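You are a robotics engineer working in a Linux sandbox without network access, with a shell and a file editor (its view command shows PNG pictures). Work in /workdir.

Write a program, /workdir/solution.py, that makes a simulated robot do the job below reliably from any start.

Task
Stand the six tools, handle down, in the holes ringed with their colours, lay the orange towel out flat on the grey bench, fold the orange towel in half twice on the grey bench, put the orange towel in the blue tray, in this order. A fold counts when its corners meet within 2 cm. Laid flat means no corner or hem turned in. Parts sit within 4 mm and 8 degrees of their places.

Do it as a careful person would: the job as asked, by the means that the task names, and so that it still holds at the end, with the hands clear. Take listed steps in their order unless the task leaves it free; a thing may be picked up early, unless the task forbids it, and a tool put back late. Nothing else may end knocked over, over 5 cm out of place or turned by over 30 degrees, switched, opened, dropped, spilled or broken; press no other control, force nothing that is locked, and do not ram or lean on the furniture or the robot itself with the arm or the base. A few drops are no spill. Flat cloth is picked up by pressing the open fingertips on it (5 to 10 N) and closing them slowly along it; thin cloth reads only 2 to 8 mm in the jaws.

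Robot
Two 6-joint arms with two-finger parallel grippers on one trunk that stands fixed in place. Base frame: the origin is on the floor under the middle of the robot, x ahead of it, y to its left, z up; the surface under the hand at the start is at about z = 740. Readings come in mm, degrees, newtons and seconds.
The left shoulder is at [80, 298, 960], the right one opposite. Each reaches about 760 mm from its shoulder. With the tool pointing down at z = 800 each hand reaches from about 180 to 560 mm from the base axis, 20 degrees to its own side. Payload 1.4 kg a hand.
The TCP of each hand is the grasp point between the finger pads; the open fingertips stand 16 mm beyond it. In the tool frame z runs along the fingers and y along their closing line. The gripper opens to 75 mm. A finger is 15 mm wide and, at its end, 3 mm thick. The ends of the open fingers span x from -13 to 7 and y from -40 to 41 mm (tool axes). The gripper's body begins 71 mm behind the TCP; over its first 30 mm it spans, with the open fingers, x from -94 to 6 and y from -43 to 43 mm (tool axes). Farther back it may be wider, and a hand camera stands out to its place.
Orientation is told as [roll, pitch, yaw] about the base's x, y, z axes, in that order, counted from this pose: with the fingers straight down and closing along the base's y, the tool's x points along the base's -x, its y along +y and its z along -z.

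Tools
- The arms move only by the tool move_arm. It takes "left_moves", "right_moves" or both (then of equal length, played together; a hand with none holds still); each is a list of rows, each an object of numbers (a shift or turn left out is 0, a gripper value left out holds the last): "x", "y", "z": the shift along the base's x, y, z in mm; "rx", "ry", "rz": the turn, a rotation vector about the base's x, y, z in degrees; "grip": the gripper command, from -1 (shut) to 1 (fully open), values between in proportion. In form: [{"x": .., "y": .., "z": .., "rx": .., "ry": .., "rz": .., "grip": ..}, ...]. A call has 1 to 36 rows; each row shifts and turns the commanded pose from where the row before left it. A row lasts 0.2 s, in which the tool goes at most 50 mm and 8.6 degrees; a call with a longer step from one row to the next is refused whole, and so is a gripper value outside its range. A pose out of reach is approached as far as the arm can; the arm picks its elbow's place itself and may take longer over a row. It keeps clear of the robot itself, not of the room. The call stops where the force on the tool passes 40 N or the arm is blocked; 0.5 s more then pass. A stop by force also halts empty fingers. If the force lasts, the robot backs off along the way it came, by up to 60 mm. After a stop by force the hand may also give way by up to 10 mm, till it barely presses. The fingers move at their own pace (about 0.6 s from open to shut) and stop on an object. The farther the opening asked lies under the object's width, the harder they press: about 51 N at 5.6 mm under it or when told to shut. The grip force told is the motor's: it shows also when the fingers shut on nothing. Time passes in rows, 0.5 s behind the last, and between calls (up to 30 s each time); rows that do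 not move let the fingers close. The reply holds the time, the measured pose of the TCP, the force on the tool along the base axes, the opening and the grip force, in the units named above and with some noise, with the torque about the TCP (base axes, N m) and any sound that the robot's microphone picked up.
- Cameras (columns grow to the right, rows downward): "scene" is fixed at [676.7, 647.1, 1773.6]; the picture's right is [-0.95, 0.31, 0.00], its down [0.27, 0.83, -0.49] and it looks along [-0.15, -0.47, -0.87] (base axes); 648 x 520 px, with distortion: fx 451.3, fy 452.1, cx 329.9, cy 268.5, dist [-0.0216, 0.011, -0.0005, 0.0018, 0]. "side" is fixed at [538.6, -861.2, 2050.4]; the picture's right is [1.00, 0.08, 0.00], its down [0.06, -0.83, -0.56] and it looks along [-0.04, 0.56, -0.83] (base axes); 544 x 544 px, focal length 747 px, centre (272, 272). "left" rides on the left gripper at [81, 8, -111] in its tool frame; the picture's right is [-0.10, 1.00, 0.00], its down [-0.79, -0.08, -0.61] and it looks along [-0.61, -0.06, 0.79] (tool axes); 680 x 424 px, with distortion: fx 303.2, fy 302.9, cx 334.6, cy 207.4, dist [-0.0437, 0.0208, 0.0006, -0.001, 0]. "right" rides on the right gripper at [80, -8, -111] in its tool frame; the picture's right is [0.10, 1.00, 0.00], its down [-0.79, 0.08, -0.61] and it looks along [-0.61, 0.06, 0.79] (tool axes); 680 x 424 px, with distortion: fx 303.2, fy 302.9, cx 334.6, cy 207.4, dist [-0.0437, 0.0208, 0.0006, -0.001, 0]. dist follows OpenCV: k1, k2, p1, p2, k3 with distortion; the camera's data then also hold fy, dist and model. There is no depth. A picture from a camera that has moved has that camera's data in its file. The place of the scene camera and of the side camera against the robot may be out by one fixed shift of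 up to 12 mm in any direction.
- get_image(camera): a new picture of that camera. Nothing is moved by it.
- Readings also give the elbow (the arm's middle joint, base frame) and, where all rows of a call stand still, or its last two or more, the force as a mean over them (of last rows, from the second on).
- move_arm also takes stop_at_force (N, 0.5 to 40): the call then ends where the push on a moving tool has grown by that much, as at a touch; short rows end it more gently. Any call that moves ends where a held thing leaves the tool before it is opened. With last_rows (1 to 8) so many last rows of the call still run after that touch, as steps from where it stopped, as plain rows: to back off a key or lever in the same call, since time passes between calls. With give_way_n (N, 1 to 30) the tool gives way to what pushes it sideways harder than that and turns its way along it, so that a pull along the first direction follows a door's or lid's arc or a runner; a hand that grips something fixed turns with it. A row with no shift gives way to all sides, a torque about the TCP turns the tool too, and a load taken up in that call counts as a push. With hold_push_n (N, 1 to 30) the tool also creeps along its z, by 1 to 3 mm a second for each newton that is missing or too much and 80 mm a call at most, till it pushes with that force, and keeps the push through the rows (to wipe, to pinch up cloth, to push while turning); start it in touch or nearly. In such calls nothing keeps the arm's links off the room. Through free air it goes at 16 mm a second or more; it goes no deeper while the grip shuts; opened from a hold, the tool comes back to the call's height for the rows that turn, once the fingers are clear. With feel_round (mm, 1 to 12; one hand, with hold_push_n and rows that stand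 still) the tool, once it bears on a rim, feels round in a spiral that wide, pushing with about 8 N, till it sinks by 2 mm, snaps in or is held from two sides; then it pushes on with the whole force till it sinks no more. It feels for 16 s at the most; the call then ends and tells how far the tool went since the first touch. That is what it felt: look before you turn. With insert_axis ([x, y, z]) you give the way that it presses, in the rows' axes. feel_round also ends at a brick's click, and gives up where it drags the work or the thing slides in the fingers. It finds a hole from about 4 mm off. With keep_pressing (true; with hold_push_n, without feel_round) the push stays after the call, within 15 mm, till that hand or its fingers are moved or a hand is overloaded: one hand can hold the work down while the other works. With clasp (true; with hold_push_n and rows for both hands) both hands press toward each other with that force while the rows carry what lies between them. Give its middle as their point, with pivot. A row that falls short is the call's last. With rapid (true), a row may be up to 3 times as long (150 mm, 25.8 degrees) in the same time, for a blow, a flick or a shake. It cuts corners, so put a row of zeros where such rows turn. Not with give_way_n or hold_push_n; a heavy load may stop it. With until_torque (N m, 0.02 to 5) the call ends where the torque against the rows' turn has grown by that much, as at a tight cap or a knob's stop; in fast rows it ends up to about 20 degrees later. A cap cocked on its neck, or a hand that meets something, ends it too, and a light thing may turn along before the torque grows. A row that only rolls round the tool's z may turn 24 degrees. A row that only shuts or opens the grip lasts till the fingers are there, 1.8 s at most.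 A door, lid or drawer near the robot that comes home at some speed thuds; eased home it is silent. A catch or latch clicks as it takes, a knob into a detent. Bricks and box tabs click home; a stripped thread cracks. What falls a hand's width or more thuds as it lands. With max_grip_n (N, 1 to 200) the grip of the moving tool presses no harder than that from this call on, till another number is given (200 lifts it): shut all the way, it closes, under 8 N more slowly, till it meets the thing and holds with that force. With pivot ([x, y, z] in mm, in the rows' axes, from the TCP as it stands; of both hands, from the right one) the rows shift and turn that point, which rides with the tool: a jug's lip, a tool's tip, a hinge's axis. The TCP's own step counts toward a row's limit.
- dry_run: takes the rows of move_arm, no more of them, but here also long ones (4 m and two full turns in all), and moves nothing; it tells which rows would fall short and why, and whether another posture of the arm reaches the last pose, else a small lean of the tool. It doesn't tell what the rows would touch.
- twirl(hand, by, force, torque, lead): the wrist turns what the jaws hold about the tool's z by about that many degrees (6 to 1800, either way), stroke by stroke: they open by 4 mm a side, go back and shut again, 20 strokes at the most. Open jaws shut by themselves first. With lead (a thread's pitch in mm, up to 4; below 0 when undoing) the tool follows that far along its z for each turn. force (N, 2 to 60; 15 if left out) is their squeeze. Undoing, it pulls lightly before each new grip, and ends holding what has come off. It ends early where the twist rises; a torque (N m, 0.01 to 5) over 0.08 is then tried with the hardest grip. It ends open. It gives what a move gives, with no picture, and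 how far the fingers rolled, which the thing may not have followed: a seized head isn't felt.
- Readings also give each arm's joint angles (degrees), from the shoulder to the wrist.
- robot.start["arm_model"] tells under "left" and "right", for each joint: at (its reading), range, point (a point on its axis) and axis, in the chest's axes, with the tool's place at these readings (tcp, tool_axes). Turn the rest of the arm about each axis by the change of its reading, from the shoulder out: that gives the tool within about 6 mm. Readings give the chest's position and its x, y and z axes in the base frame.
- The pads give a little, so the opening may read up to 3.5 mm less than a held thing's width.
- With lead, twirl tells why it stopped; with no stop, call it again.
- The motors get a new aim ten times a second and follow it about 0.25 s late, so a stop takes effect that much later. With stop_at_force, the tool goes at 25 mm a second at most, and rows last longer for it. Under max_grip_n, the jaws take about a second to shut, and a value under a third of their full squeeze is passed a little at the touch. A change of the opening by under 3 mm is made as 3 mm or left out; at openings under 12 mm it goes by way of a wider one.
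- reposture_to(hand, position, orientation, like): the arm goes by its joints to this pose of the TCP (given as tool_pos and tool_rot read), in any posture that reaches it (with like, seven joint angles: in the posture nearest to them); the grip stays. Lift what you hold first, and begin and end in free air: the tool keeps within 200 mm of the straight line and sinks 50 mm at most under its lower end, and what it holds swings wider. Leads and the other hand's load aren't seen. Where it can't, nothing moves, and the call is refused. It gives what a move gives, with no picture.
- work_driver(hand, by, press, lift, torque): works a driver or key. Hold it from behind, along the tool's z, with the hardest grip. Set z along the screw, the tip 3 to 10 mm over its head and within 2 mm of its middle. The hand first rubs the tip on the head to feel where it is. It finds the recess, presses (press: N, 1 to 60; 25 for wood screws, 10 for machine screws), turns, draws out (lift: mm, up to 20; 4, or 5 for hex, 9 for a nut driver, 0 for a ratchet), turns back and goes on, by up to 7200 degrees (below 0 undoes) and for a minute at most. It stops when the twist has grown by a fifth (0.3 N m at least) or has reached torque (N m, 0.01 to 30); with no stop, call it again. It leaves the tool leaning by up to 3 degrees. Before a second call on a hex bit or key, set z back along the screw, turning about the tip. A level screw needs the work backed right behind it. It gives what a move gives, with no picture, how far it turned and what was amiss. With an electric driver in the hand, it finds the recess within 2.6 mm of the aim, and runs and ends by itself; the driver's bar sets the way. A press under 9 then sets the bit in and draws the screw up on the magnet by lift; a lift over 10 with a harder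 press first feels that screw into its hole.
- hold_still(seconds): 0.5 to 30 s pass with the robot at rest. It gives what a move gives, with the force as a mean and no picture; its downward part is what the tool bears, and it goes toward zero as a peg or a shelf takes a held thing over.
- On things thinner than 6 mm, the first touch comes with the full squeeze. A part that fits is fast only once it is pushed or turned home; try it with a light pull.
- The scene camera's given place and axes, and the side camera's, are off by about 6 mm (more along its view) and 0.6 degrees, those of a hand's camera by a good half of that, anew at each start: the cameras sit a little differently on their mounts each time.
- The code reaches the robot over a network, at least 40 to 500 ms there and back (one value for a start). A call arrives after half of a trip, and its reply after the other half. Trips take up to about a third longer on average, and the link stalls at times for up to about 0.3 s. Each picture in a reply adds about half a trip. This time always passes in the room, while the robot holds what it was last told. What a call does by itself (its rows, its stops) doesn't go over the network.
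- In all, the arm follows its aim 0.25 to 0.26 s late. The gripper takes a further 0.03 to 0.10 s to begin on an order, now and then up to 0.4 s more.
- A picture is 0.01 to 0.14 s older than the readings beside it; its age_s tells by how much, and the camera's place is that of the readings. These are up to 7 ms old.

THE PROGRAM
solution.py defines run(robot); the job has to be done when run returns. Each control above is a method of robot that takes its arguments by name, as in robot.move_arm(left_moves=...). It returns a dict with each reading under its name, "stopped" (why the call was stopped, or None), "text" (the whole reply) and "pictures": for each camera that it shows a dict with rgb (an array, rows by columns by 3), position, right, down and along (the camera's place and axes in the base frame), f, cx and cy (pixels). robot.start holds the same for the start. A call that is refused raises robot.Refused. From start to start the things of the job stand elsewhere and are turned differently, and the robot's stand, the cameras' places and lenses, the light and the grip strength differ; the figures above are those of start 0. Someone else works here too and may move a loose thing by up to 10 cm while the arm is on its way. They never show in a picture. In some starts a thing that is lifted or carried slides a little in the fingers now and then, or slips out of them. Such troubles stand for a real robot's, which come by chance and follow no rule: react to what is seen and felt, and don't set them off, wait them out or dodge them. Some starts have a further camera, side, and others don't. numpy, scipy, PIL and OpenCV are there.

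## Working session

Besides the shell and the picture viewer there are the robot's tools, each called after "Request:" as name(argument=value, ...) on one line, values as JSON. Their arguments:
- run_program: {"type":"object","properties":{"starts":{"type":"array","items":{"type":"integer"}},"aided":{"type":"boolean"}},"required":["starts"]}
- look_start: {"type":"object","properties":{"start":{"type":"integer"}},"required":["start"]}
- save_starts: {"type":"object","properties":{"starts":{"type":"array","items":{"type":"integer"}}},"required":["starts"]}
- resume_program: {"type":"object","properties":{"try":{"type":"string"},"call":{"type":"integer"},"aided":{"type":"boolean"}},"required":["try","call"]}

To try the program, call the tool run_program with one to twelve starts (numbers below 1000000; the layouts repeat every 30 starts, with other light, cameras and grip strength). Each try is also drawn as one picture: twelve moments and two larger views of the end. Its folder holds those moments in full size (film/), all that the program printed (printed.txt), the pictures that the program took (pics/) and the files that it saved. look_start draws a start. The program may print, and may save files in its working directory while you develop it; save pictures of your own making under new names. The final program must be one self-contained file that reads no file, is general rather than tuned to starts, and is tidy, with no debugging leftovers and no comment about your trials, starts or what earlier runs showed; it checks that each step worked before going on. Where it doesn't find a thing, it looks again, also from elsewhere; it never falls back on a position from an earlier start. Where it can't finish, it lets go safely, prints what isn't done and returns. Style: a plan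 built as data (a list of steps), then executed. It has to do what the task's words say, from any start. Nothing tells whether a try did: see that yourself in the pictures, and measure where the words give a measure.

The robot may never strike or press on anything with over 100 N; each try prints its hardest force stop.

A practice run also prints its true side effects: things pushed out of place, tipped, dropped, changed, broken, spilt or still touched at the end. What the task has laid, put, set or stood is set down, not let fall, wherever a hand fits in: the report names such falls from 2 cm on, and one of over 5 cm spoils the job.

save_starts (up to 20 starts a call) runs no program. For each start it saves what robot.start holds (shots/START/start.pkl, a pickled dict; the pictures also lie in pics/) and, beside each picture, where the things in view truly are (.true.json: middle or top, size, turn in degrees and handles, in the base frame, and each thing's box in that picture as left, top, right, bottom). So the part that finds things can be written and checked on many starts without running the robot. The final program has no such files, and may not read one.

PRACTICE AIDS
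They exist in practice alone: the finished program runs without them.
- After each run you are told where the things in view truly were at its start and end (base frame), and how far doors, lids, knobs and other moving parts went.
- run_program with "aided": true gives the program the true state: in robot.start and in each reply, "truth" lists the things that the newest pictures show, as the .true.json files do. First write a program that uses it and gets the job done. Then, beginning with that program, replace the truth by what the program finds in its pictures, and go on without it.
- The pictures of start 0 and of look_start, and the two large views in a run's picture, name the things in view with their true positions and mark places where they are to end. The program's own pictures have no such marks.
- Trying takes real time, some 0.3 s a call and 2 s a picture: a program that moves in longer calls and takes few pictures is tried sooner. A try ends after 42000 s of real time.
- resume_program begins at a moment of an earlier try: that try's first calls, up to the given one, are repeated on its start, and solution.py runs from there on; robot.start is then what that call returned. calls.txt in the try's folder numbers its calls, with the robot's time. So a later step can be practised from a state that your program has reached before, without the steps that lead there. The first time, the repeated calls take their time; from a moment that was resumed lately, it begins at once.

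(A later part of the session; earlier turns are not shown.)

Request:
run_program(starts=[0,2,3,4,5,6,7,9,10,11,18,19], aided=true)

```text
start 0: the program ran to its end; ended at 602 s after 252 calls; force stops 0; side effects: towel tray was pushed out of place; picture: runs/052_start0/film.png
truly, at the start (base frame, mm): tool stand middle [621.0, 271.0, 772.0], turned -84.0 degrees; red mop brush middle [337.0, 241.0, 770.0], turned 6.0 degrees; blue ball stylus middle [379.0, 248.0, 770.0], turned 6.0 degrees; yellow sponge stick middle [422.0, 252.0, 770.0], turned 6.0 degrees; green rubber shaper middle [465.0, 260.0, 770.0], turned 6.0 degrees; purple liner brush middle [508.0, 261.0, 770.0], turned 6.0 degrees; black hole punch middle [550.0, 266.0, 770.0], turned 6.0 degrees; orange towel middle [507.0, 21.0, 763.0], its own corners [[436.0, 70.0, 743.0], [503.0, -39.0, 745.0], [629.0, -75.0, 748.0], [480.0, 72.0, 772.0]], 28% lying open; grey bench top [530.0, 15.0, 740.0], turned -90.0 degrees; blue tray top [510.0, -268.0, 744.0], turned -87.0 degrees; tool board middle [486.0, 256.0, 754.0], turned -84.0 degrees; blue tray middle [510.0, -268.0, 755.0], turned -87.0 degrees
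truly, at the end (base frame, mm): tool stand middle [621.0, 271.0, 772.0], turned -84.0 degrees; red mop brush middle [337.0, 241.0, 770.0], turned 6.0 degrees; blue ball stylus middle [379.0, 248.0, 770.0], turned 6.0 degrees; yellow sponge stick middle [422.0, 252.0, 770.0], turned 6.0 degrees; green rubber shaper middle [465.0, 260.0, 770.0], turned 6.0 degrees; purple liner brush middle [508.0, 261.0, 770.0], turned 6.0 degrees; black hole punch middle [550.0, 266.0, 770.0], turned 6.0 degrees; orange towel middle [413.0, -57.0, 751.0], its own corners [[255.0, -16.0, 743.0], [553.0, -7.0, 743.0], [524.0, -157.0, 761.0], [383.0, 92.0, 743.0]], 40% lying open; grey bench top [530.0, 15.0, 740.0], turned -90.0 degrees; blue tray top [523.0, -376.0, 744.0], turned -90.0 degrees; tool board middle [486.0, 256.0, 754.0], turned -84.0 degrees; blue tray middle [523.0, -376.0, 755.0], turned -90.0 degrees
Could not fold the towel in half: the far hem does not lie clean.

start 2: the program ran to its end; ended at 753 s after 344 calls; force stops 0; side effects: none; picture: runs/052_start2/film.png
truly, at the start (base frame, mm): tool stand middle [532.0, 247.0, 772.0], turned -93.0 degrees; red mop brush middle [247.0, 266.0, 770.0], turned -3.0 degrees; blue ball stylus middle [290.0, 266.0, 770.0], turned -3.0 degrees; yellow sponge stick middle [333.0, 262.0, 770.0], turned -3.0 degrees; green rubber shaper middle [376.0, 263.0, 770.0], turned -3.0 degrees; purple liner brush middle [419.0, 257.0, 770.0], turned -3.0 degrees; black hole punch middle [462.0, 254.0, 770.0], turned -3.0 degrees; orange towel middle [509.0, -77.0, 762.0], its own corners [[435.0, -31.0, 743.0], [503.0, -139.0, 745.0], [628.0, -175.0, 747.0], [494.0, -16.0, 764.0]], 30% lying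 open; grey bench top [530.0, -85.0, 740.0], turned -90.0 degrees; blue tray top [507.0, -406.0, 744.0], turned -92.0 degrees; tool board middle [396.0, 255.0, 754.0], turned -93.0 degrees
truly, at the end (base frame, mm): tool stand middle [532.0, 247.0, 772.0], turned -93.0 degrees; red mop brush middle [247.0, 266.0, 770.0], turned -3.0 degrees; blue ball stylus middle [290.0, 266.0, 770.0], turned -3.0 degrees; yellow sponge stick middle [333.0, 262.0, 770.0], turned -3.0 degrees; green rubber shaper middle [376.0, 263.0, 770.0], turned -3.0 degrees; purple liner brush middle [419.0, 257.0, 770.0], turned -3.0 degrees; black hole punch middle [462.0, 254.0, 770.0], turned -3.0 degrees; orange towel middle [419.0, -126.0, 746.0], its own corners [[279.0, -4.0, 743.0], [574.0, -41.0, 743.0], [577.0, -62.0, 767.0], [299.0, -10.0, 749.0]], 52% lying open; grey bench top [530.0, -85.0, 740.0], turned -90.0 degrees; blue tray top [507.0, -406.0, 744.0], turned -92.0 degrees; tool board middle [396.0, 255.0, 754.0], turned -93.0 degrees; blue tray middle [507.0, -406.0, 755.0], turned -92.0 degrees
Could not fold the towel in half again: the towel has moved.

start 3: the program ran to its end; ended at 615 s after 264 calls; force stops 0; side effects: none; picture: runs/052_start3/film.png
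truly, at the start (base frame, mm): tool stand middle [526.0, 233.0, 772.0], turned -98.0 degrees; red mop brush middle [244.0, 274.0, 770.0], turned -8.0 degrees; blue ball stylus middle [287.0, 270.0, 770.0], turned -8.0 degrees; yellow sponge stick middle [329.0, 263.0, 770.0], turned -8.0 degrees; green rubber shaper middle [372.0, 261.0, 770.0], turned -8.0 degrees; purple liner brush middle [414.0, 251.0, 770.0], turned -8.0 degrees; black hole punch middle [457.0, 245.0, 770.0], turned -8.0 degrees; orange towel middle [459.0, -77.0, 762.0], its own corners [[385.0, -31.0, 743.0], [453.0, -139.0, 745.0], [578.0, -175.0, 747.0], [444.0, -16.0, 764.0]], 30% lying open; grey bench top [480.0, -85.0, 740.0], turned -90.0 degrees; blue tray top [564.0, -375.0, 744.0], turned -92.0 degrees; tool board middle [392.0, 251.0, 754.0], turned -98.0 degrees
truly, at the end (base frame, mm): tool stand middle [526.0, 233.0, 772.0], turned -98.0 degrees; red mop brush middle [244.0, 274.0, 770.0], turned -8.0 degrees; blue ball stylus middle [287.0, 270.0, 770.0], turned -8.0 degrees; yellow sponge stick middle [329.0, 263.0, 770.0], turned -8.0 degrees; green rubber shaper middle [372.0, 261.0, 770.0], turned -8.0 degrees; purple liner brush middle [414.0, 251.0, 770.0], turned -8.0 degrees; black hole punch middle [457.0, 245.0, 770.0], turned -8.0 degrees; orange towel middle [521.0, -107.0, 746.0], its own corners [[519.0, 42.0, 750.0], [535.0, -231.0, 755.0], [372.0, -272.0, 743.0], [338.0, 18.0, 752.0]], 72% lying open; grey bench top [480.0, -85.0, 740.0], turned -90.0 degrees; blue tray top [575.0, -388.0, 744.0], turned -90.0 degrees; tool board middle [392.0, 251.0, 754.0], turned -98.0 degrees; blue tray middle [575.0, -388.0, 755.0], turned -90.0 degrees
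Could not lay the towel flat: it does not come to lie flat.

start 4: the program ran to its end; ended at 674 s after 299 calls; force stops 0; side effects: none; picture: runs/052_start4/film.png
truly, at the start (base frame, mm): tool stand middle [616.0, 345.0, 772.0], turned -87.0 degrees; red mop brush middle [330.0, 334.0, 770.0], turned 3.0 degrees; blue ball stylus middle [373.0, 338.0, 770.0], turned 3.0 degrees; yellow sponge stick middle [416.0, 339.0, 770.0], turned 3.0 degrees; green rubber shaper middle [459.0, 345.0, 770.0], turned 3.0 degrees; purple liner brush middle [502.0, 343.0, 770.0], turned 3.0 degrees; black hole punch middle [545.0, 344.0, 770.0], turned 3.0 degrees; orange towel middle [509.0, 23.0, 762.0], its own corners [[435.0, 69.0, 743.0], [503.0, -39.0, 745.0], [628.0, -75.0, 747.0], [494.0, 84.0, 764.0]], 30% lying open; grey bench top [530.0, 15.0, 740.0], turned -90.0 degrees; blue tray top [431.0, -328.0, 744.0], turned -86.0 degrees; blue tray middle [431.0, -328.0, 755.0], turned -86.0 degrees; tool board middle [480.0, 339.0, 754.0], turned -87.0 degrees
truly, at the end (base frame, mm): tool stand middle [616.0, 345.0, 772.0], turned -87.0 degrees; red mop brush middle [330.0, 334.0, 770.0], turned 3.0 degrees; blue ball stylus middle [373.0, 338.0, 770.0], turned 3.0 degrees; yellow sponge stick middle [416.0, 339.0, 770.0], turned 3.0 degrees; green rubber shaper middle [459.0, 345.0, 770.0], turned 3.0 degrees; purple liner brush middle [502.0, 343.0, 770.0], turned 3.0 degrees; black hole punch middle [545.0, 344.0, 770.0], turned 3.0 degrees; orange towel middle [534.0, 8.0, 753.0], its own corners [[623.0, -113.0, 771.0], [628.0, 86.0, 744.0], [449.0, -81.0, 749.0], [347.0, -78.0, 744.0]], 42% lying open; grey bench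 top [530.0, 15.0, 740.0], turned -90.0 degrees; blue tray top [431.0, -328.0, 744.0], turned -86.0 degrees; tool board middle [480.0, 339.0, 754.0], turned -87.0 degrees; blue tray middle [431.0, -328.0, 755.0], turned -86.0 degrees
Could not lay the towel flat: it does not come to lie flat.

start 5: the program ran to its end; ended at 576 s after 269 calls; force stops 0; side effects: towel tray was pushed out of place; picture: runs/052_start5/film.png
truly, at the start (base frame, mm): tool stand middle [501.0, 239.0, 772.0], turned -93.0 degrees; red mop brush middle [216.0, 254.0, 770.0], turned -3.0 degrees; blue ball stylus middle [259.0, 254.0, 770.0], turned -3.0 degrees; yellow sponge stick middle [302.0, 251.0, 770.0], turned -3.0 degrees; green rubber shaper middle [345.0, 253.0, 770.0], turned -3.0 degrees; purple liner brush middle [388.0, 247.0, 770.0], turned -3.0 degrees; black hole punch middle [431.0, 245.0, 770.0], turned -3.0 degrees; orange towel middle [457.0, 22.0, 763.0], its own corners [[386.0, 70.0, 743.0], [453.0, -39.0, 745.0], [579.0, -75.0, 747.0], [462.0, 134.0, 806.0]], 28% lying open; grey bench top [480.0, 15.0, 740.0], turned -90.0 degrees; blue tray top [373.0, -318.0, 744.0], turned -95.0 degrees; tool board middle [365.0, 245.0, 754.0], turned -93.0 degrees; blue tray middle [373.0, -318.0, 755.0], turned -95.0 degrees
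truly, at the end (base frame, mm): tool stand middle [501.0, 239.0, 772.0], turned -93.0 degrees; red mop brush middle [216.0, 254.0, 770.0], turned -3.0 degrees; blue ball stylus middle [259.0, 254.0, 770.0], turned -3.0 degrees; yellow sponge stick middle [305.0, 251.0, 771.0], turned 2.0 degrees; green rubber shaper middle [347.0, 253.0, 770.0], turned 0.0 degrees; purple liner brush middle [388.0, 247.0, 770.0], turned -3.0 degrees; black hole punch middle [431.0, 245.0, 770.0], turned -3.0 degrees; orange towel middle [490.0, -64.0, 746.0], its own corners [[580.0, 84.0, 756.0], [592.0, -206.0, 758.0], [297.0, -200.0, 743.0], [319.0, 93.0, 753.0]], 76% lying open; grey bench top [480.0, 15.0, 740.0], turned -90.0 degrees; blue tray top [381.0, -377.0, 744.0], turned -90.0 degrees; tool board middle [365.0, 245.0, 754.0], turned -93.0 degrees; blue tray middle [381.0, -377.0, 755.0], turned -90.0 degrees
Could not fold the towel in half: the arms were stopped: right hand out of reach, approached as far as the arm can.
Could not lay the towel flat: it does not come to lie flat.

start 6: the program ran to its end; ended at 607 s after 288 calls; force stops 0; side effects: none; picture: runs/052_start6/film.png
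truly, at the start (base frame, mm): tool stand middle [601.0, 297.0, 772.0], turned -96.0 degrees; red mop brush middle [318.0, 330.0, 770.0], turned -6.0 degrees; blue ball stylus middle [361.0, 327.0, 770.0], turned -6.0 degrees; yellow sponge stick middle [403.0, 322.0, 770.0], turned -6.0 degrees; green rubber shaper middle [447.0, 320.0, 770.0], turned -6.0 degrees; purple liner brush middle [489.0, 312.0, 770.0], turned -6.0 degrees; black hole punch middle [532.0, 307.0, 770.0], turned -6.0 degrees; orange towel middle [459.0, 23.0, 762.0], its own corners [[385.0, 69.0, 743.0], [453.0, -39.0, 745.0], [578.0, -75.0, 747.0], [444.0, 84.0, 764.0]], 30% lying open; grey bench top [480.0, 15.0, 740.0], turned -90.0 degrees; blue tray top [511.0, -317.0, 744.0], turned -91.0 degrees; tool board middle [466.0, 312.0, 754.0], turned -96.0 degrees
truly, at the end (base frame, mm): tool stand middle [601.0, 297.0, 772.0], turned -96.0 degrees; red mop brush middle [318.0, 330.0, 770.0], turned -6.0 degrees; blue ball stylus middle [361.0, 327.0, 770.0], turned -6.0 degrees; yellow sponge stick middle [403.0, 322.0, 770.0], turned -6.0 degrees; green rubber shaper middle [447.0, 320.0, 770.0], turned -6.0 degrees; purple liner brush middle [489.0, 312.0, 770.0], turned -6.0 degrees; black hole punch middle [532.0, 307.0, 770.0], turned -6.0 degrees; orange towel middle [550.0, -10.0, 760.0], its own corners [[636.0, -105.0, 743.0], [614.0, -79.0, 743.0], [598.0, -40.0, 765.0], [572.0, -15.0, 794.0]], 23% lying open; grey bench top [480.0, 15.0, 740.0], turned -90.0 degrees; blue tray top [511.0, -319.0, 744.0], turned -91.0 degrees; tool board middle [466.0, 312.0, 754.0], turned -96.0 degrees; blue tray middle [511.0, -319.0, 755.0], turned -91.0 degrees
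Taking the towel up again: the towel does not hang out.
Could not lay the towel flat: it does not come to lie flat.

start 7: the program ran to its end; ended at 657 s after 314 calls; force stops 1, the hardest at 40 N; side effects: none; picture: runs/052_start7/film.png
truly, at the start (base frame, mm): tool stand middle [581.0, 291.0, 772.0], turned -82.0 degrees; red mop brush middle [298.0, 252.0, 770.0], turned 8.0 degrees; blue ball stylus middle [340.0, 260.0, 770.0], turned 8.0 degrees; yellow sponge stick middle [383.0, 266.0, 770.0], turned 8.0 degrees; green rubber shaper middle [425.0, 275.0, 770.0], turned 8.0 degrees; purple liner brush middle [468.0, 278.0, 770.0], turned 8.0 degrees; black hole punch middle [511.0, 283.0, 770.0], turned 8.0 degrees; orange towel middle [459.0, -27.0, 762.0], its own corners [[385.0, 19.0, 743.0], [453.0, -89.0, 745.0], [578.0, -125.0, 747.0], [444.0, 34.0, 764.0]], 30% lying open; grey bench top [480.0, -35.0, 740.0], turned -90.0 degrees; blue tray top [352.0, -332.0, 744.0], turned -99.0 degrees; tool board middle [446.0, 272.0, 754.0], turned -82.0 degrees; blue tray middle [352.0, -332.0, 755.0], turned -99.0 degrees
truly, at the end (base frame, mm): tool stand middle [581.0, 291.0, 772.0], turned -82.0 degrees; red mop brush middle [298.0, 252.0, 770.0], turned 8.0 degrees; blue ball stylus middle [340.0, 260.0, 770.0], turned 8.0 degrees; yellow sponge stick middle [383.0, 266.0, 770.0], turned 8.0 degrees; green rubber shaper middle [425.0, 275.0, 770.0], turned 8.0 degrees; purple liner brush middle [468.0, 278.0, 770.0], turned 8.0 degrees; black hole punch middle [511.0, 283.0, 770.0], turned 8.0 degrees; orange towel middle [502.0, -94.0, 746.0], its own corners [[333.0, -249.0, 743.0], [316.0, 37.0,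 743.0], [590.0, 68.0, 771.0], [595.0, -221.0, 764.0]], 74% lying open; grey bench top [480.0, -35.0, 740.0], turned -90.0 degrees; blue tray top [353.0, -373.0, 744.0], turned -91.0 degrees; blue tray middle [353.0, -373.0, 755.0], turned -91.0 degrees; tool board middle [446.0, 272.0, 754.0], turned -82.0 degrees
Could not fold the towel in half: the arms were stopped: left hand out of reach, approached as far as the arm can.
Taking the towel up again: the arms were stopped: left hand out of reach, approached as far as the arm can.
Could not lay the towel flat: it does not come to lie flat.

start 9: the program ran to its end; ended at 616 s after 300 calls; force stops 0; side effects: towel tray was pushed out of place; picture: runs/052_start9/film.png
truly, at the start (base frame, mm): tool stand middle [630.0, 307.0, 772.0], turned -70.0 degrees; red mop brush middle [361.0, 211.0, 770.0], turned 20.0 degrees; blue ball stylus middle [401.0, 228.0, 770.0], turned 20.0 degrees; yellow sponge stick middle [442.0, 241.0, 770.0], turned 20.0 degrees; green rubber shaper middle [481.0, 260.0, 770.0], turned 20.0 degrees; purple liner brush middle [522.0, 271.0, 770.0], turned 20.0 degrees; black hole punch middle [563.0, 285.0, 770.0], turned 20.0 degrees; orange towel middle [509.0, -27.0, 762.0], its own corners [[435.0, 19.0, 743.0], [503.0, -89.0, 745.0], [628.0, -125.0, 747.0], [494.0, 34.0, 764.0]], 30% lying open; grey bench top [530.0, -35.0, 740.0], turned -90.0 degrees; blue tray top [441.0, -336.0, 744.0], turned -79.0 degrees; tool board middle [502.0, 260.0, 754.0], turned -70.0 degrees; blue tray middle [441.0, -336.0, 755.0], turned -79.0 degrees
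truly, at the end (base frame, mm): tool stand middle [630.0, 307.0, 772.0], turned -70.0 degrees; red mop brush middle [361.0, 211.0, 770.0], turned 20.0 degrees; blue ball stylus middle [401.0, 228.0, 770.0], turned 20.0 degrees; yellow sponge stick middle [442.0, 241.0, 770.0], turned 20.0 degrees; green rubber shaper middle [481.0, 260.0, 770.0], turned 20.0 degrees; purple liner brush middle [522.0, 271.0, 770.0], turned 20.0 degrees; black hole punch middle [563.0, 285.0, 770.0], turned 20.0 degrees; orange towel middle [537.0, -73.0, 758.0], its own corners [[381.0, -123.0, 743.0], [639.0, -180.0, 755.0], [586.0, -137.0, 748.0], [511.0, -58.0, 779.0]], 34% lying open; grey bench top [530.0, -35.0, 740.0], turned -90.0 degrees; blue tray top [450.0, -408.0, 744.0], turned -90.0 degrees; blue tray middle [450.0, -408.0, 755.0], turned -90.0 degrees; tool board middle [502.0, 260.0, 754.0], turned -70.0 degrees
Taking the towel up again: the towel does not hang out.
Could not lay the towel flat: it does not come to lie flat.

start 10: the program ran to its end; ended at 623 s after 289 calls; force stops 0; side effects: none; picture: runs/052_start10/film.png
truly, at the start (base frame, mm): tool stand middle [559.0, 347.0, 772.0], turned -87.0 degrees; red mop brush middle [273.0, 335.0, 770.0], turned 3.0 degrees; blue ball stylus middle [316.0, 339.0, 770.0], turned 3.0 degrees; yellow sponge stick middle [359.0, 340.0, 770.0], turned 3.0 degrees; green rubber shaper middle [402.0, 346.0, 770.0], turned 3.0 degrees; purple liner brush middle [445.0, 344.0, 770.0], turned 3.0 degrees; black hole punch middle [488.0, 346.0, 770.0], turned 3.0 degrees; orange towel middle [459.0, 23.0, 762.0], its own corners [[385.0, 69.0, 743.0], [453.0, -39.0, 745.0], [578.0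, -75.0, 747.0], [444.0, 84.0, 764.0]], 30% lying open; grey bench top [480.0, 15.0, 740.0], turned -90.0 degrees; blue tray top [413.0, -296.0, 744.0], turned -73.0 degrees; tool board middle [423.0, 340.0, 754.0], turned -87.0 degrees; blue tray middle [413.0, -296.0, 755.0], turned -73.0 degrees
truly, at the end (base frame, mm): tool stand middle [559.0, 347.0, 772.0], turned -87.0 degrees; red mop brush middle [273.0, 335.0, 770.0], turned 3.0 degrees; blue ball stylus middle [316.0, 339.0, 770.0], turned 3.0 degrees; yellow sponge stick middle [359.0, 340.0, 770.0], turned 3.0 degrees; green rubber shaper middle [402.0, 346.0, 770.0], turned 3.0 degrees; purple liner brush middle [445.0, 344.0, 770.0], turned 3.0 degrees; black hole punch middle [488.0, 346.0, 770.0], turned 3.0 degrees; orange towel middle [511.0, -2.0, 744.0], its own corners [[324.0, 140.0, 743.0], [329.0, -155.0, 749.0], [567.0, -145.0, 749.0], [566.0, 150.0, 748.0]], 80% lying open; grey bench top [480.0, 15.0, 740.0], turned -90.0 degrees; blue tray top [415.0, -298.0, 744.0], turned -90.0 degrees; tool board middle [423.0, 340.0, 754.0], turned -87.0 degrees; blue tray middle [415.0, -298.0, 755.0], turned -90.0 degrees
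Could not lay the towel flat: it does not come to lie flat.

start 11: the program ran to its end; ended at 578 s after 266 calls; force stops 0; side effects: towel tray was pushed out of place; picture: runs/052_start11/film.png
truly, at the start (base frame, mm): tool stand middle [588.0, 245.0, 772.0], turned -97.0 degrees; red mop brush middle [306.0, 283.0, 770.0], turned -7.0 degrees; blue ball stylus middle [348.0, 280.0, 770.0], turned -7.0 degrees; yellow sponge stick middle [391.0, 273.0, 770.0], turned -7.0 degrees; green rubber shaper middle [434.0, 271.0, 770.0], turned -7.0 degrees; purple liner brush middle [476.0, 262.0, 770.0], turned -7.0 degrees; black hole punch middle [519.0, 256.0, 770.0], turned -7.0 degrees; orange towel middle [506.0, 22.0, 763.0], its own corners [[436.0, 70.0, 743.0], [503.0, -39.0, 745.0], [629.0, -74.0, 747.0], [479.0, 71.0, 773.0]], 28% lying open; blue tray top [579.0, -314.0, 744.0], turned -85.0 degrees; tool board middle [454.0, 262.0, 754.0], turned -97.0 degrees
truly, at the end (base frame, mm): tool stand middle [588.0, 245.0, 772.0], turned -97.0 degrees; red mop brush middle [306.0, 283.0, 770.0], turned -7.0 degrees; blue ball stylus middle [348.0, 280.0, 770.0], turned -7.0 degrees; yellow sponge stick middle [391.0, 273.0, 770.0], turned -7.0 degrees; green rubber shaper middle [434.0, 271.0, 770.0], turned -7.0 degrees; purple liner brush middle [476.0, 262.0, 770.0], turned -7.0 degrees; black hole punch middle [519.0, 256.0, 770.0], turned -7.0 degrees; orange towel middle [447.0, -60.0, 744.0], its own corners [[261.0, 100.0, 744.0], [258.0, -186.0, 756.0], [610.0, -235.0, 743.0], [666.0, 59.0, 743.0]], 94% lying open; grey bench top [530.0, 15.0, 740.0], turned -90.0 degrees; blue tray top [577.0, -381.0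, 744.0], turned -91.0 degrees; tool board middle [454.0, 262.0, 754.0], turned -97.0 degrees; blue tray middle [577.0, -381.0, 755.0], turned -91.0 degrees
Taking the towel up again: the towel is not in the left hand.
Could not lay the towel flat: it does not come to lie flat.

start 18: the program ran to its end; ended at 706 s after 347 calls; force stops 0; side effects: towel tray was pushed out of place; picture: runs/052_start18/film.png
truly, at the start (base frame, mm): tool stand middle [572.0, 222.0, 772.0], turned -97.0 degrees; red mop brush middle [288.0, 257.0, 770.0], turned -7.0 degrees; blue ball stylus middle [331.0, 254.0, 770.0], turned -7.0 degrees; yellow sponge stick middle [374.0, 248.0, 770.0], turned -7.0 degrees; green rubber shaper middle [417.0, 247.0, 770.0], turned -7.0 degrees; purple liner brush middle [459.0, 238.0, 770.0], turned -7.0 degrees; black hole punch middle [502.0, 233.0, 770.0], turned -7.0 degrees; orange towel middle [509.0, -27.0, 762.0], its own corners [[435.0, 19.0, 743.0], [503.0, -89.0, 745.0], [628.0, -125.0, 747.0], [494.0, 34.0, 764.0]], 30% lying open; grey bench top [530.0, -35.0, 740.0], turned -90.0 degrees; blue tray top [564.0, -353.0, 744.0], turned -82.0 degrees; tool board middle [437.0, 238.0, 754.0], turned -97.0 degrees
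truly, at the end (base frame, mm): tool stand middle [572.0, 222.0, 772.0], turned -97.0 degrees; red mop brush middle [288.0, 256.0, 770.0], turned -7.0 degrees; blue ball stylus middle [331.0, 254.0, 770.0], turned -7.0 degrees; yellow sponge stick middle [374.0, 248.0, 770.0], turned -7.0 degrees; green rubber shaper middle [417.0, 247.0, 770.0], turned -7.0 degrees; purple liner brush middle [459.0, 238.0, 770.0], turned -7.0 degrees; black hole punch middle [502.0, 233.0, 770.0], turned -7.0 degrees; orange towel middle [391.0, -62.0, 753.0], its own corners [[410.0, -190.0, 770.0], [401.0, 80.0, 782.0], [355.0, 70.0, 743.0], [375.0, -215.0, 745.0]], 30% lying open; grey bench top [530.0, -35.0, 740.0], turned -90.0 degrees; blue tray top [574.0, -420.0, 744.0], turned -90.0 degrees; tool board middle [437.0, 238.0, 754.0], turned -97.0 degrees; blue tray middle [574.0, -420.0, 755.0], turned -90.0 degrees
Could not fold the towel in half: the arms were stopped: left hand out of reach, approached as far as the arm can.
Taking the towel up again: the arms were stopped: left hand out of reach, approached as far as the arm can.
Could not lay the towel flat: it does not come to lie flat.

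start 19: the program ran to its end; ended at 629 s after 304 calls; force stops 0; side effects: towel tray was pushed out of place; picture: runs/052_start19/film.png
truly, at the start (base frame, mm): tool stand middle [649.0, 257.0, 772.0], turned -83.0 degrees; red mop brush middle [366.0, 222.0, 770.0], turned 7.0 degrees; blue ball stylus middle [408.0, 230.0, 770.0], turned 7.0 degrees; yellow sponge stick middle [451.0, 234.0, 770.0], turned 7.0 degrees; green rubber shaper middle [493.0, 243.0, 770.0], turned 7.0 degrees; purple liner brush middle [536.0, 245.0, 770.0], turned 7.0 degrees; black hole punch middle [579.0, 251.0, 770.0], turned 7.0 degrees; orange towel middle [509.0, -27.0, 762.0], its own corners [[435.0, 19.0, 743.0], [503.0, -89.0, 745.0], [628.0, -125.0, 747.0], [494.0, 34.0, 764.0]], 30% lying open; grey bench top [530.0, -35.0, 740.0], turned -90.0 degrees; blue tray top [410.0, -327.0, 744.0], turned -75.0 degrees; tool board middle [514.0, 240.0, 754.0], turned -83.0 degrees; blue tray middle [410.0, -327.0, 755.0], turned -75.0 degrees
truly, at the end (base frame, mm): tool stand middle [649.0, 257.0, 772.0], turned -83.0 degrees; red mop brush middle [366.0, 222.0, 770.0], turned 7.0 degrees; blue ball stylus middle [408.0, 230.0, 770.0], turned 7.0 degrees; yellow sponge stick middle [451.0, 234.0, 770.0], turned 7.0 degrees; green rubber shaper middle [493.0, 243.0, 770.0], turned 7.0 degrees; purple liner brush middle [536.0, 245.0, 770.0], turned 7.0 degrees; black hole punch middle [579.0, 251.0, 770.0], turned 7.0 degrees; orange towel middle [423.0, -377.0, 757.0], its own corners [[509.0, -284.0, 753.0], [482.0, -289.0, 752.0], [484.0, -275.0, 748.0], [478.0, -276.0, 769.0]], 27% lying open; grey bench top [530.0, -35.0,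 740.0], turned -90.0 degrees; blue tray top [427.0, -392.0, 744.0], turned -88.0 degrees; blue tray middle [427.0, -392.0, 755.0], turned -88.0 degrees; tool board middle [514.0, 240.0, 754.0], turned -83.0 degrees
```

```bash
cd /workdir; python3 dev/v.py 052 | sed 's/REPLY[^!]*!/R!/g'
```

```text
0: tray |0.28 R2:3/f0.29/w3.5 trail404 L0:4/f0.06/w3.5 S470>461 flaps L3:7/f0.11/w4.1 A2(74,52 w295 z7 74%) A3(116,78 w293 z17 68%) |0.69 L0:26/f0.80/w3.8 R1:4/f0.07/w5.2 A3(86,103 w292 z17 72%) A2(87,107 w291 z15 72%) |0.72 L3:5/f0.13/w6.1 R2:5/f0.19/w4.1 T3(378,427 w296 z6 95%) T6(427,341 w287 z6 94%) T4(379,372 w294 z7 86%) T3(411,426 w298 z7 97%) <DONE #191 t451 0.99 754.0 [298. 498. 399. 409. 499. 286.]>
    pinch/w3.5,4.9 Y0 [231 0, 231 0] [219 229 ] [6 3 ] [-154 141 ] Y8 [177 0, 149 0] [171 146 ] [6 3 ] [-141 154 ] Y7 [186 0, 174 0] [179 171 ] [6 3 ] [-154 143 ] Y7 [190 0, 174 0] [184 171 ] [6 3 ] [-150 147 ] Y8 [194 0, 185 0] [188 182 ] [6 3 ] [-156 142 ] Y7 [202 0, 157 0] [196 155 ] [6 3 ] [-144 151 ] Y8 [187 0, 193 0] [181 190 ] [6 3 ] [-167 131 ] !the far hem does not lie clean! <NOT #252 t599 0.4 773.0 [298. 304. 167. 153. 197. 286.]>
2: |0.3 R2:15/f0.11/w3.5 trail279 L0:3/f0.07/w4.3 S380>376 S470>462 flaps L3:5/f0.12/w3.9 A3(89,133 w289 z21 61%) A2(77,86 w292 z19 70%) |0.7 L0:2/f0.09/w4.3 R1:10/f0.28/w4.7 T4(369,337 w295 z6 82%) T6(422,392 w295 z6 95%) T3(406,371 w295 z7 92%) T4(382,382 w295 z6 90%) T6(425,391 w297 z6 96%) T3(416,381 w296 z6 95%) |0.98 L0:5/f0.12/w3.5 R1:14/f0.80/w5.5 A3(101,119 w295 z11 71%) A2(79,103 w290 z12 73%) |0.74 L3:7/f0.08/w5.1 R2:19/f0.80/w4.3 A2(75,71 w293 z16 77%) A3(93,80 w295 z15 77%) |0.77 L0:2/f0.09/w3.5 R1:20/f0.80/w5.1 A3(103,170 w284 z10 68%) A2(79,115 w280 z20 73%) |0.73 L3:4/f0.07/w5.5 R2:9/f0.14/w4.3 T4(356,367 w292 z6 81%)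 T3(381,399 w296 z3 91%) T6(400,415 w296 z3 95%) T3(396,415 w297 z3 95%) T4(378,378 w297 z3 88%) T6(401,416 w298 z3 95%) <DONE #304 t667 1.0 753.0 [298. 504. 409. 412. 500. 279.]>
    pinch/w3.5,3.9 Y7 [194 0, 144 0] [189 132 ] [3 3 ] [-114 177 ] Y0 [227 0, 211 0] [221 200 ] [3 3 ] [-126 170 ] Y8 [182 0, 147 0] [179 136 ] [3 3 ] [-125 168 ] <DONE #337 t743 0.52 767.0 [297. 304.  21.  21. 277. 283.]>
    !the towel has moved! <NOT #344 t752 0.52 767.0 [297. 304.  21.  21. 277. 283.]>
3: tray |0.3 R2:8/f0.11/w3.2 trail386 L0:40/f0.17/w4.8 S470>460 flaps L3:11/f0.12/w3.8 A3(68,70 w294 z13 75%) A2(73,55 w293 z14 75%) |0.76 L0:6/f0.03/w4.8 R1:6/f0.14/w5.0 T3(413,399 w293 z3 94%) T4(386,380 w296 z3 86%) T6(413,399 w296 z3 92%) T3(414,401 w295 z3 92%) T6(411,407 w297 z3 93%) |0.99 L0:6/f0.10/w3.8 R1:34/f0.32/w4.6 A2(105,121 w291 z17 71%) A3(114,139 w274 z36 67%) |0.67 L3:5/f0.11/w6.4 R2:9/f0.12/w4.0 A3(135,117 w294 z15 68%) A2(131,115 w294 z15 68%) |0.68 L0:6/f0.10/w4.0 R1:7/f0.09/w4.4 A2(78,108 w291 z11 75%) A3(93,127 w291 z12 72%) |0.72 !it does not come to lie flat! <NOT #264 t613 0.72 773.0 [273. 347. 183. 168. 318. 292.]>
4: |0.3 R2:13/f0.13/w3.1 trail359 L0:48/f0.16/w8.3 S470>448 flaps L3:14/f0.28/w4.3 A3(117,141 w253 z3 69%) A2(88,86 w293 z4 72%) |0.72 L0:13/f0.09/w4.1 R1:12/f0.08/w4.1 T4(393,402 w292 z6 95%) T6(386,433 w289 z6 96%) T3(441,403 w297 z6 97%) |0.98 L0:12/f0.11/w3.4 R1:10/f0.13/w4.1 T4(405,398 w295 z5 92%) T6(418,423 w298 z5 96%) <DONE #170 t381 0.99 756.0 [288. 504. 395. 400. 484. 298.]>
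    pinch/w4.0,4.1 Y0 [184 0, 155 0] [166 135 ] [3 3 ] [-104 192 ] Y7 [190 0, 98 0] [182 85 ] [3 4 ] [-59 222 ] Y8 [174 0, 84 0] [173 80 ] [3 3 ] [-63 220 ] <NOT #204 t464 0.49 775.0 [282. 293.   6.  12. 287. 297.]>
    |0.49 R0:204/f0.09/w4.1 trail218 L1:6/f0.11/w5.0 S285>278 S380>325 trail278 R3:11/f0.15/w5.2 S380>372 S470>457 flaps R0:13/f0.10/w3.8 A2(76,173 w97 z9 42%) A3(85,187 w102 z9 42%) |0.42 !it does not come to lie flat! <NOT #299 t672 0.42 800.0 [199. 177. 278. 245. 325. 102.]>
5: tray |0.28 R2:13/f0.08/w3.4 trail417 L0:16/f0.08/w3.8 S470>464 flaps L3:18/f0.12/w3.8 A2(41,42 w296 z11 80%) A3(60,68 w296 z11 75%) |0.75 L0:7/f0.07/w3.6 R1:12/f0.08/w3.8 T6(432,403 w296 z6 97%) T4(428,393 w296 z3 95%) T3(431,419 w296 z3 99%) <DONE #159 t334 1.0 756.0 [282. 503. 407. 404. 493. 296.]>
    pinch/w7.0,2.4 Y7 [185 0, 186 0] [187 193 ] [3 3 ] [-151 146 ] Y0 [212 0, 223 0] [212 231 ] [3 3 ] [-163 133 ] Y8 [134 0, 181 0] [138 186 ] [3 3 ] [-147 147 ] R!the arms were stopped: right hand out of reac! <NOT #192 t412 0.43 777.0 [279. 269. 119. 184. 226. 297.]>
    |0.43 R2:13/f0.09/w4.1 trail371 L0:16/f0.09/w3.8 S470>459 flaps R1:9/f0.13/w4.6 A2(42,42 w293 z12 79%) A3(74,52 w293 z13 76%) |0.76 !it does not come to lie flat! <NOT #269 t574 0.76 772.0 [290. 401. 261. 295. 405. 294.]>
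6: |0.3 R2:2/f0.09/w2.9 trail389 L0:18/f0.21/w5.2 S470>459 flaps L3:4/f0.10/w4.6 A2(73,54 w294 z9 75%) A3(81,80 w295 z9 72%) |0.72 L0:3/f0.08/w3.8 R1:1/f0.06/w3.6 T6(418,394 w296 z9 96%) T3(420,393 w298 z3 97%) T4(422,391 w293 z3 96%) T3(425,394 w294 z3 96%) T4(422,392 w294 z3 96%) T6(422,352 w292 z3 94%) |0.98 L0:2/f0.05/w4.2 R2:114/f0.80/w4.2 A3(222,267 w100 z12 28%) A2(232,264 w95 z13 28%) |0.31 R3:54/f0.09/w9.0 trail238 L1:114/f0.80/w6.7 S285>273 S380>302 trail234 R2:120/f0.80/w8.4 S285>254 trail232 L1:121/f0.10/w2.5 S285>278 S380>357 trail307 R3:50/f0.80/w7.3 S380>362 S470>384 !the towel does not hang out!
    |0.23 !it does not come to lie flat! <NOT #288 t606 0.23 805.0 [ 34.  75. 110.  42.  77.  36.]>
7: tray |0.3 R2:3/f0.08/w3.4 trail384 L0:7/f0.19/w3.6 S470>458 flaps L3:8/f0.09/w3.8 A2(73,38 w296 z8 77%) A3(93,72 w297 z8 72%) |0.72 L0:6/f0.06/w4.9 R1:5/f0.09/w4.0 T3(418,414 w294 z3 97%) T4(406,397 w296 z4 94%) T6(410,425 w296 z3 96%) |0.97 L0:7/f0.12/w3.8 R1:3/f0.14/w4.2 T3(415,409 w295 z3 97%) <DONE #180 t371 0.99 752.0 [287. 502. 401. 402. 490. 295.]>
    pinch/w4.5,4.8 R!the arms were stopped: left hand out of reach! <NOT #201 t424 0.37 781.0 [290. 283.  50. 204. 262. 291.]>
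    |0.37 R3:63/f0.10/w4.5 trail218 R!the arms were stopped: left hand out of reach!
    R!it does not come to lie flat!
    REPLY {'right hand out of reach, approached as far as the arm can': 'row 17 <NOT #314 t655 0.74 771.0 [287. 408. 263. 276. 380. 289.]>
9: tray |0.3 R2:12/f0.18/w3.6 trail303 L0:4/f0.13/w4.4 S380>374 S470>454 flaps L3:6/f0.11/w4.2 A2(77,36 w295 z4 78%) A3(102,56 w295 z5 74%) |0.74 L0:2/f0.09/w4.2 R1:7/f0.09/w4.4 T3(411,402 w293 z5 95%) T4(358,353 w292 z5 79%) T6(420,419 w296 z5 98%) <DONE #151 t303 1.0 755.0 [285. 505. 406. 399. 488. 296.]>
    pinch/w4.2,4.6 Y8 [161 0, 152 0] [157 149 ] [3 5 ] [-113 182 ] Y7 [194 0, 165 0] [189 163 ] [3 5 ] [-110 184 ] Y0 [217 0, 205 0] [213 204 ] [3 5 ] [-117 177 ] <NOT #184 t378 0.51 762.0 [289. 286.  10.  19. 299. 296.]>
    |0.51 R3:211/f0.15/w4.8 trail216 L1:38/f0.27/w6.5 S285>272 S380>309 trail225 R0:159/f0.26/w4.6 S285>277 S380>317 trail185 L2:2/f0.20/w4.2 S285>259 trail248 R3:51/f0.14/w8.2 S380>349 !the towel does not hang out!
    |0.34 !it does not come to lie flat! <NOT #300 t614 0.34 806.0 [264. 205. 145.  68. 177. 109.]>
10: tray |0.3 R2:6/f0.10/w3.4 trail367 L0:41/f0.80/w4.8 S470>445 flaps L3:8/f0.11/w4.1 A2(54,52 w287 z21 75%) A3(77,105 w286 z21 69%) |0.69 L0:8/f0.07/w3.6 R1:16/f0.29/w4.8 T6(365,371 w296 z10 90%) T3(366,301 w288 z10 80%) T4(288,319 w293 z10 73%) T6(357,374 w296 z10 88%) T4(291,330 w294 z10 75%) T3(363,312 w291 z11 80%) |0.83 L0:9/f0.12/w3.6 R1:13/f0.06/w5.0 T4(299,331 w293 z10 75%) T6(378,396 w296 z10 92%) T3(372,330 w295 z10 83%) T6(384,394 w297 z10 93%) T4(298,334 w292 z10 76%) T3(377,318 w295 z10 84%) |0.87 L0:8/f0.09/w3.6 R1:28/f0.80/w4.5 A3(91,108 w297 z3 72%) A2(95,99 w297 z3 69%) |0.71 L3:8/f0.08/w4.3 R2:13/f0.06/w4.5 A3(78,81 w293 z9 76%) A2(65,70 w295 z9 78%) |0.8 !it does not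 come to lie flat! <NOT #289 t622 0.8 760.0 [295. 375. 242. 238. 386. 295.]>
11: tray |0.28 R2:29/f0.20/w3.1 trail404 L0:15/f0.01/w4.2 R!the towel is not in the left hand!
    |0.4 R3:41/f0.17/w4.7 trail281 L1:78/f0.23/w4.2 S380>351 trail259 R2:22/f0.16/w3.6 S380>375 S470>453 flaps L3:47/f0.32/w6.5 A3(137,120 w286 z9 53%) A2(99,97 w294 z9 64%) |0.66 L0:13/f0.07/w3.4 R1:21/f0.06/w5.5 T4(310,354 w287 z20 80%) T3(408,409 w296 z3 97%) T6(358,373 w296 z3 91%) T4(306,363 w278 z33 80%) T6(407,407 w298 z3 96%) |0.98 L0:8/f0.11/w4.2 R1:22/f0.15/w4.4 T3(400,360 w297 z3 93%) T6(413,360 w298 z3 95%) T4(414,377 w298 z3 96%) T4(409,375 w297 z3 96%) T3(395,403 w299 z3 95%) T6(403,348 w299 z3 91%) |0.94 !it does not come to lie flat! <NOT #266 t577 0.94 772.0 [286. 484. 407. 355. 476. 299.]>
18: tray |0.3 R2:17/f0.11/w3.1 trail399 L0:8/f0.07/w3.5 S470>464 flaps L3:5/f0.12/w4.2 A2(38,86 w245 z3 76%) A3(58,108 w265 z3 76%) |0.76 L0:8/f0.06/w3.5 R1:21/f0.80/w4.4 A2(130,139 w285 z15 62%) A3(128,150 w266 z25 63%) |0.63 L3:6/f0.09/w4.2 R2:17/f0.15/w3.5 T6(398,386 w296 z8 92%) T3(364,406 w296 z8 90%) T4(407,387 w296 z7 94%) T6(410,383 w297 z6 94%) T4(412,394 w298 z7 94%) T3(388,393 w297 z5 91%) |0.95 L3:8/f0.09/w4.0 R2:4/f0.06/w3.5 T6(424,419 w298 z6 97%) <DONE #235 t483 0.99 753.0 [298. 508. 406. 408. 494. 287.]>
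    pinch/w3.7,4.4 R!the arms were stopped: left hand out of reach! <NOT #256 t532 0.38 779.0 [298. 285.  52. 226. 259. 285.]>
    |0.38 R0:96/f0.12/w4.4 trail227 L1:123/f0.15/w4.4 S380>313 trail312 R0:13/f0.11/w3.3 S380>374 S470>423 flaps R!the arms were stopped: left hand out of reach!
    |0.3 !it does not come to lie flat! <NOT #347 t705 0.3 786.0 [270. 266.  43.  47. 296. 286.]>
19: tray |0.3 R2:28/f0.17/w3.1 trail397 L0:33/f0.21/w4.3 S470>457 flaps L3:23/f0.12/w3.8 A2(77,35 w295 z12 76%) A3(71,91 w295 z12 72%) |0.72 L0:15/f0.08/w4.6 R1:20/f0.08/w4.8 T3(408,393 w293 z8 93%) T6(397,373 w288 z3 93%) T4(364,354 w297 z3 82%) T3(397,419 w297 z3 96%) T4(364,371 w298 z3 85%) T6(425,356 w289 z3 95%) |0.96 L0:12/f0.12/w3.8 R1:14/f0.10/w4.6 T3(410,401 w298 z3 96%) T4(394,325 w281 z27 84%) T6(407,421 w297 z3 97%) |1.0 L0:12/f0.11/w3.6 R1:18/f0.13/w4.8 T6(423,420 w298 z3 98%) <DONE #228 t484 1.0 757.0 [287. 509. 410. 406. 496. 298.]>
    pinch/w4.1,3.4 Y7 [187 0, 151 0] [193 170 ] [3 3 ] [-122 174 ] Y0 [210 0, 198 0] [217 217 ] [3 3 ] [-132 164 ] Y8 [218 0, 129 0] [228 150 ] [3 3 ] [-83 203 ] <DONE #261 t561 0.52 757.0 [291. 298.   5.  13. 291. 298.]>
    pinch/w7.0,8.6 <DONE #279 t590 0.28 780.0 [22. 16. 29.  9. 12. 12.]>
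    pinch/w8.4 <NOT #304 t628 0.27 788.0 [27. 27. 32. 14. 14.  6.]>
```

```bash
cd /workdir; ls; ls dev dev/src; wc -l dev/src/*.py
```

```text
dev
pics
runs
shots
solution.py
start0
dev:
G.pkl
a1.py
a2.py
a3.py
a4.py
a5.py
a6.py
a7.py
a8.py
a9.py
b1.py
b2.py
b3.py
b4.py
b5.py
b6.py
b7.py
b8.py
build.sh
c1.py
c2.py
c3.py
c4.py
c5.py
chain.py
chain2.py
chain3.py
chain4.py
chain5.py
chain6.py
chain7.py
crop.py
d1.py
d2.py
devlib.py
e1.py
ed.py
env.py
f1.py
f2.py
fits.pkl
fp.py
g1.py
h.py
h1.py
h2.py
k1.py
k2.py
kin0.py
last.sh
lay.py
layouts.py
m.png
m1.png
m2.png
mont.py
p1.py
p2.py
p3.py
p4.py
p5.py
pick.py
r1.py
r2.py
show.py
src
src_048
src_049
src_050
src_051
t1.py
t2.py
t3.py
t4.py
t5.py
t6.py
top.py
v.py
vis0.py
z.py

dev/src:
10_geometry.py
20_views.py
30_board.py
40_arms.py
50_survey.py
60_tools.py
65_reach.py
68_finding.py
70_cloth.py
72_tray.py
74_flatten.py
76_fold.py
90_plan.py
   149 dev/src/10_geometry.py
   118 dev/src/20_views.py
   206 dev/src/30_board.py
   243 dev/src/40_arms.py
   285 dev/src/50_survey.py
   361 dev/src/60_tools.py
    94 dev/src/65_reach.py
   250 dev/src/68_finding.py
   113 dev/src/70_cloth.py
    99 dev/src/72_tray.py
   186 dev/src/74_flatten.py
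   194 dev/src/76_fold.py
    49 dev/src/90_plan.py
  2347 total
```

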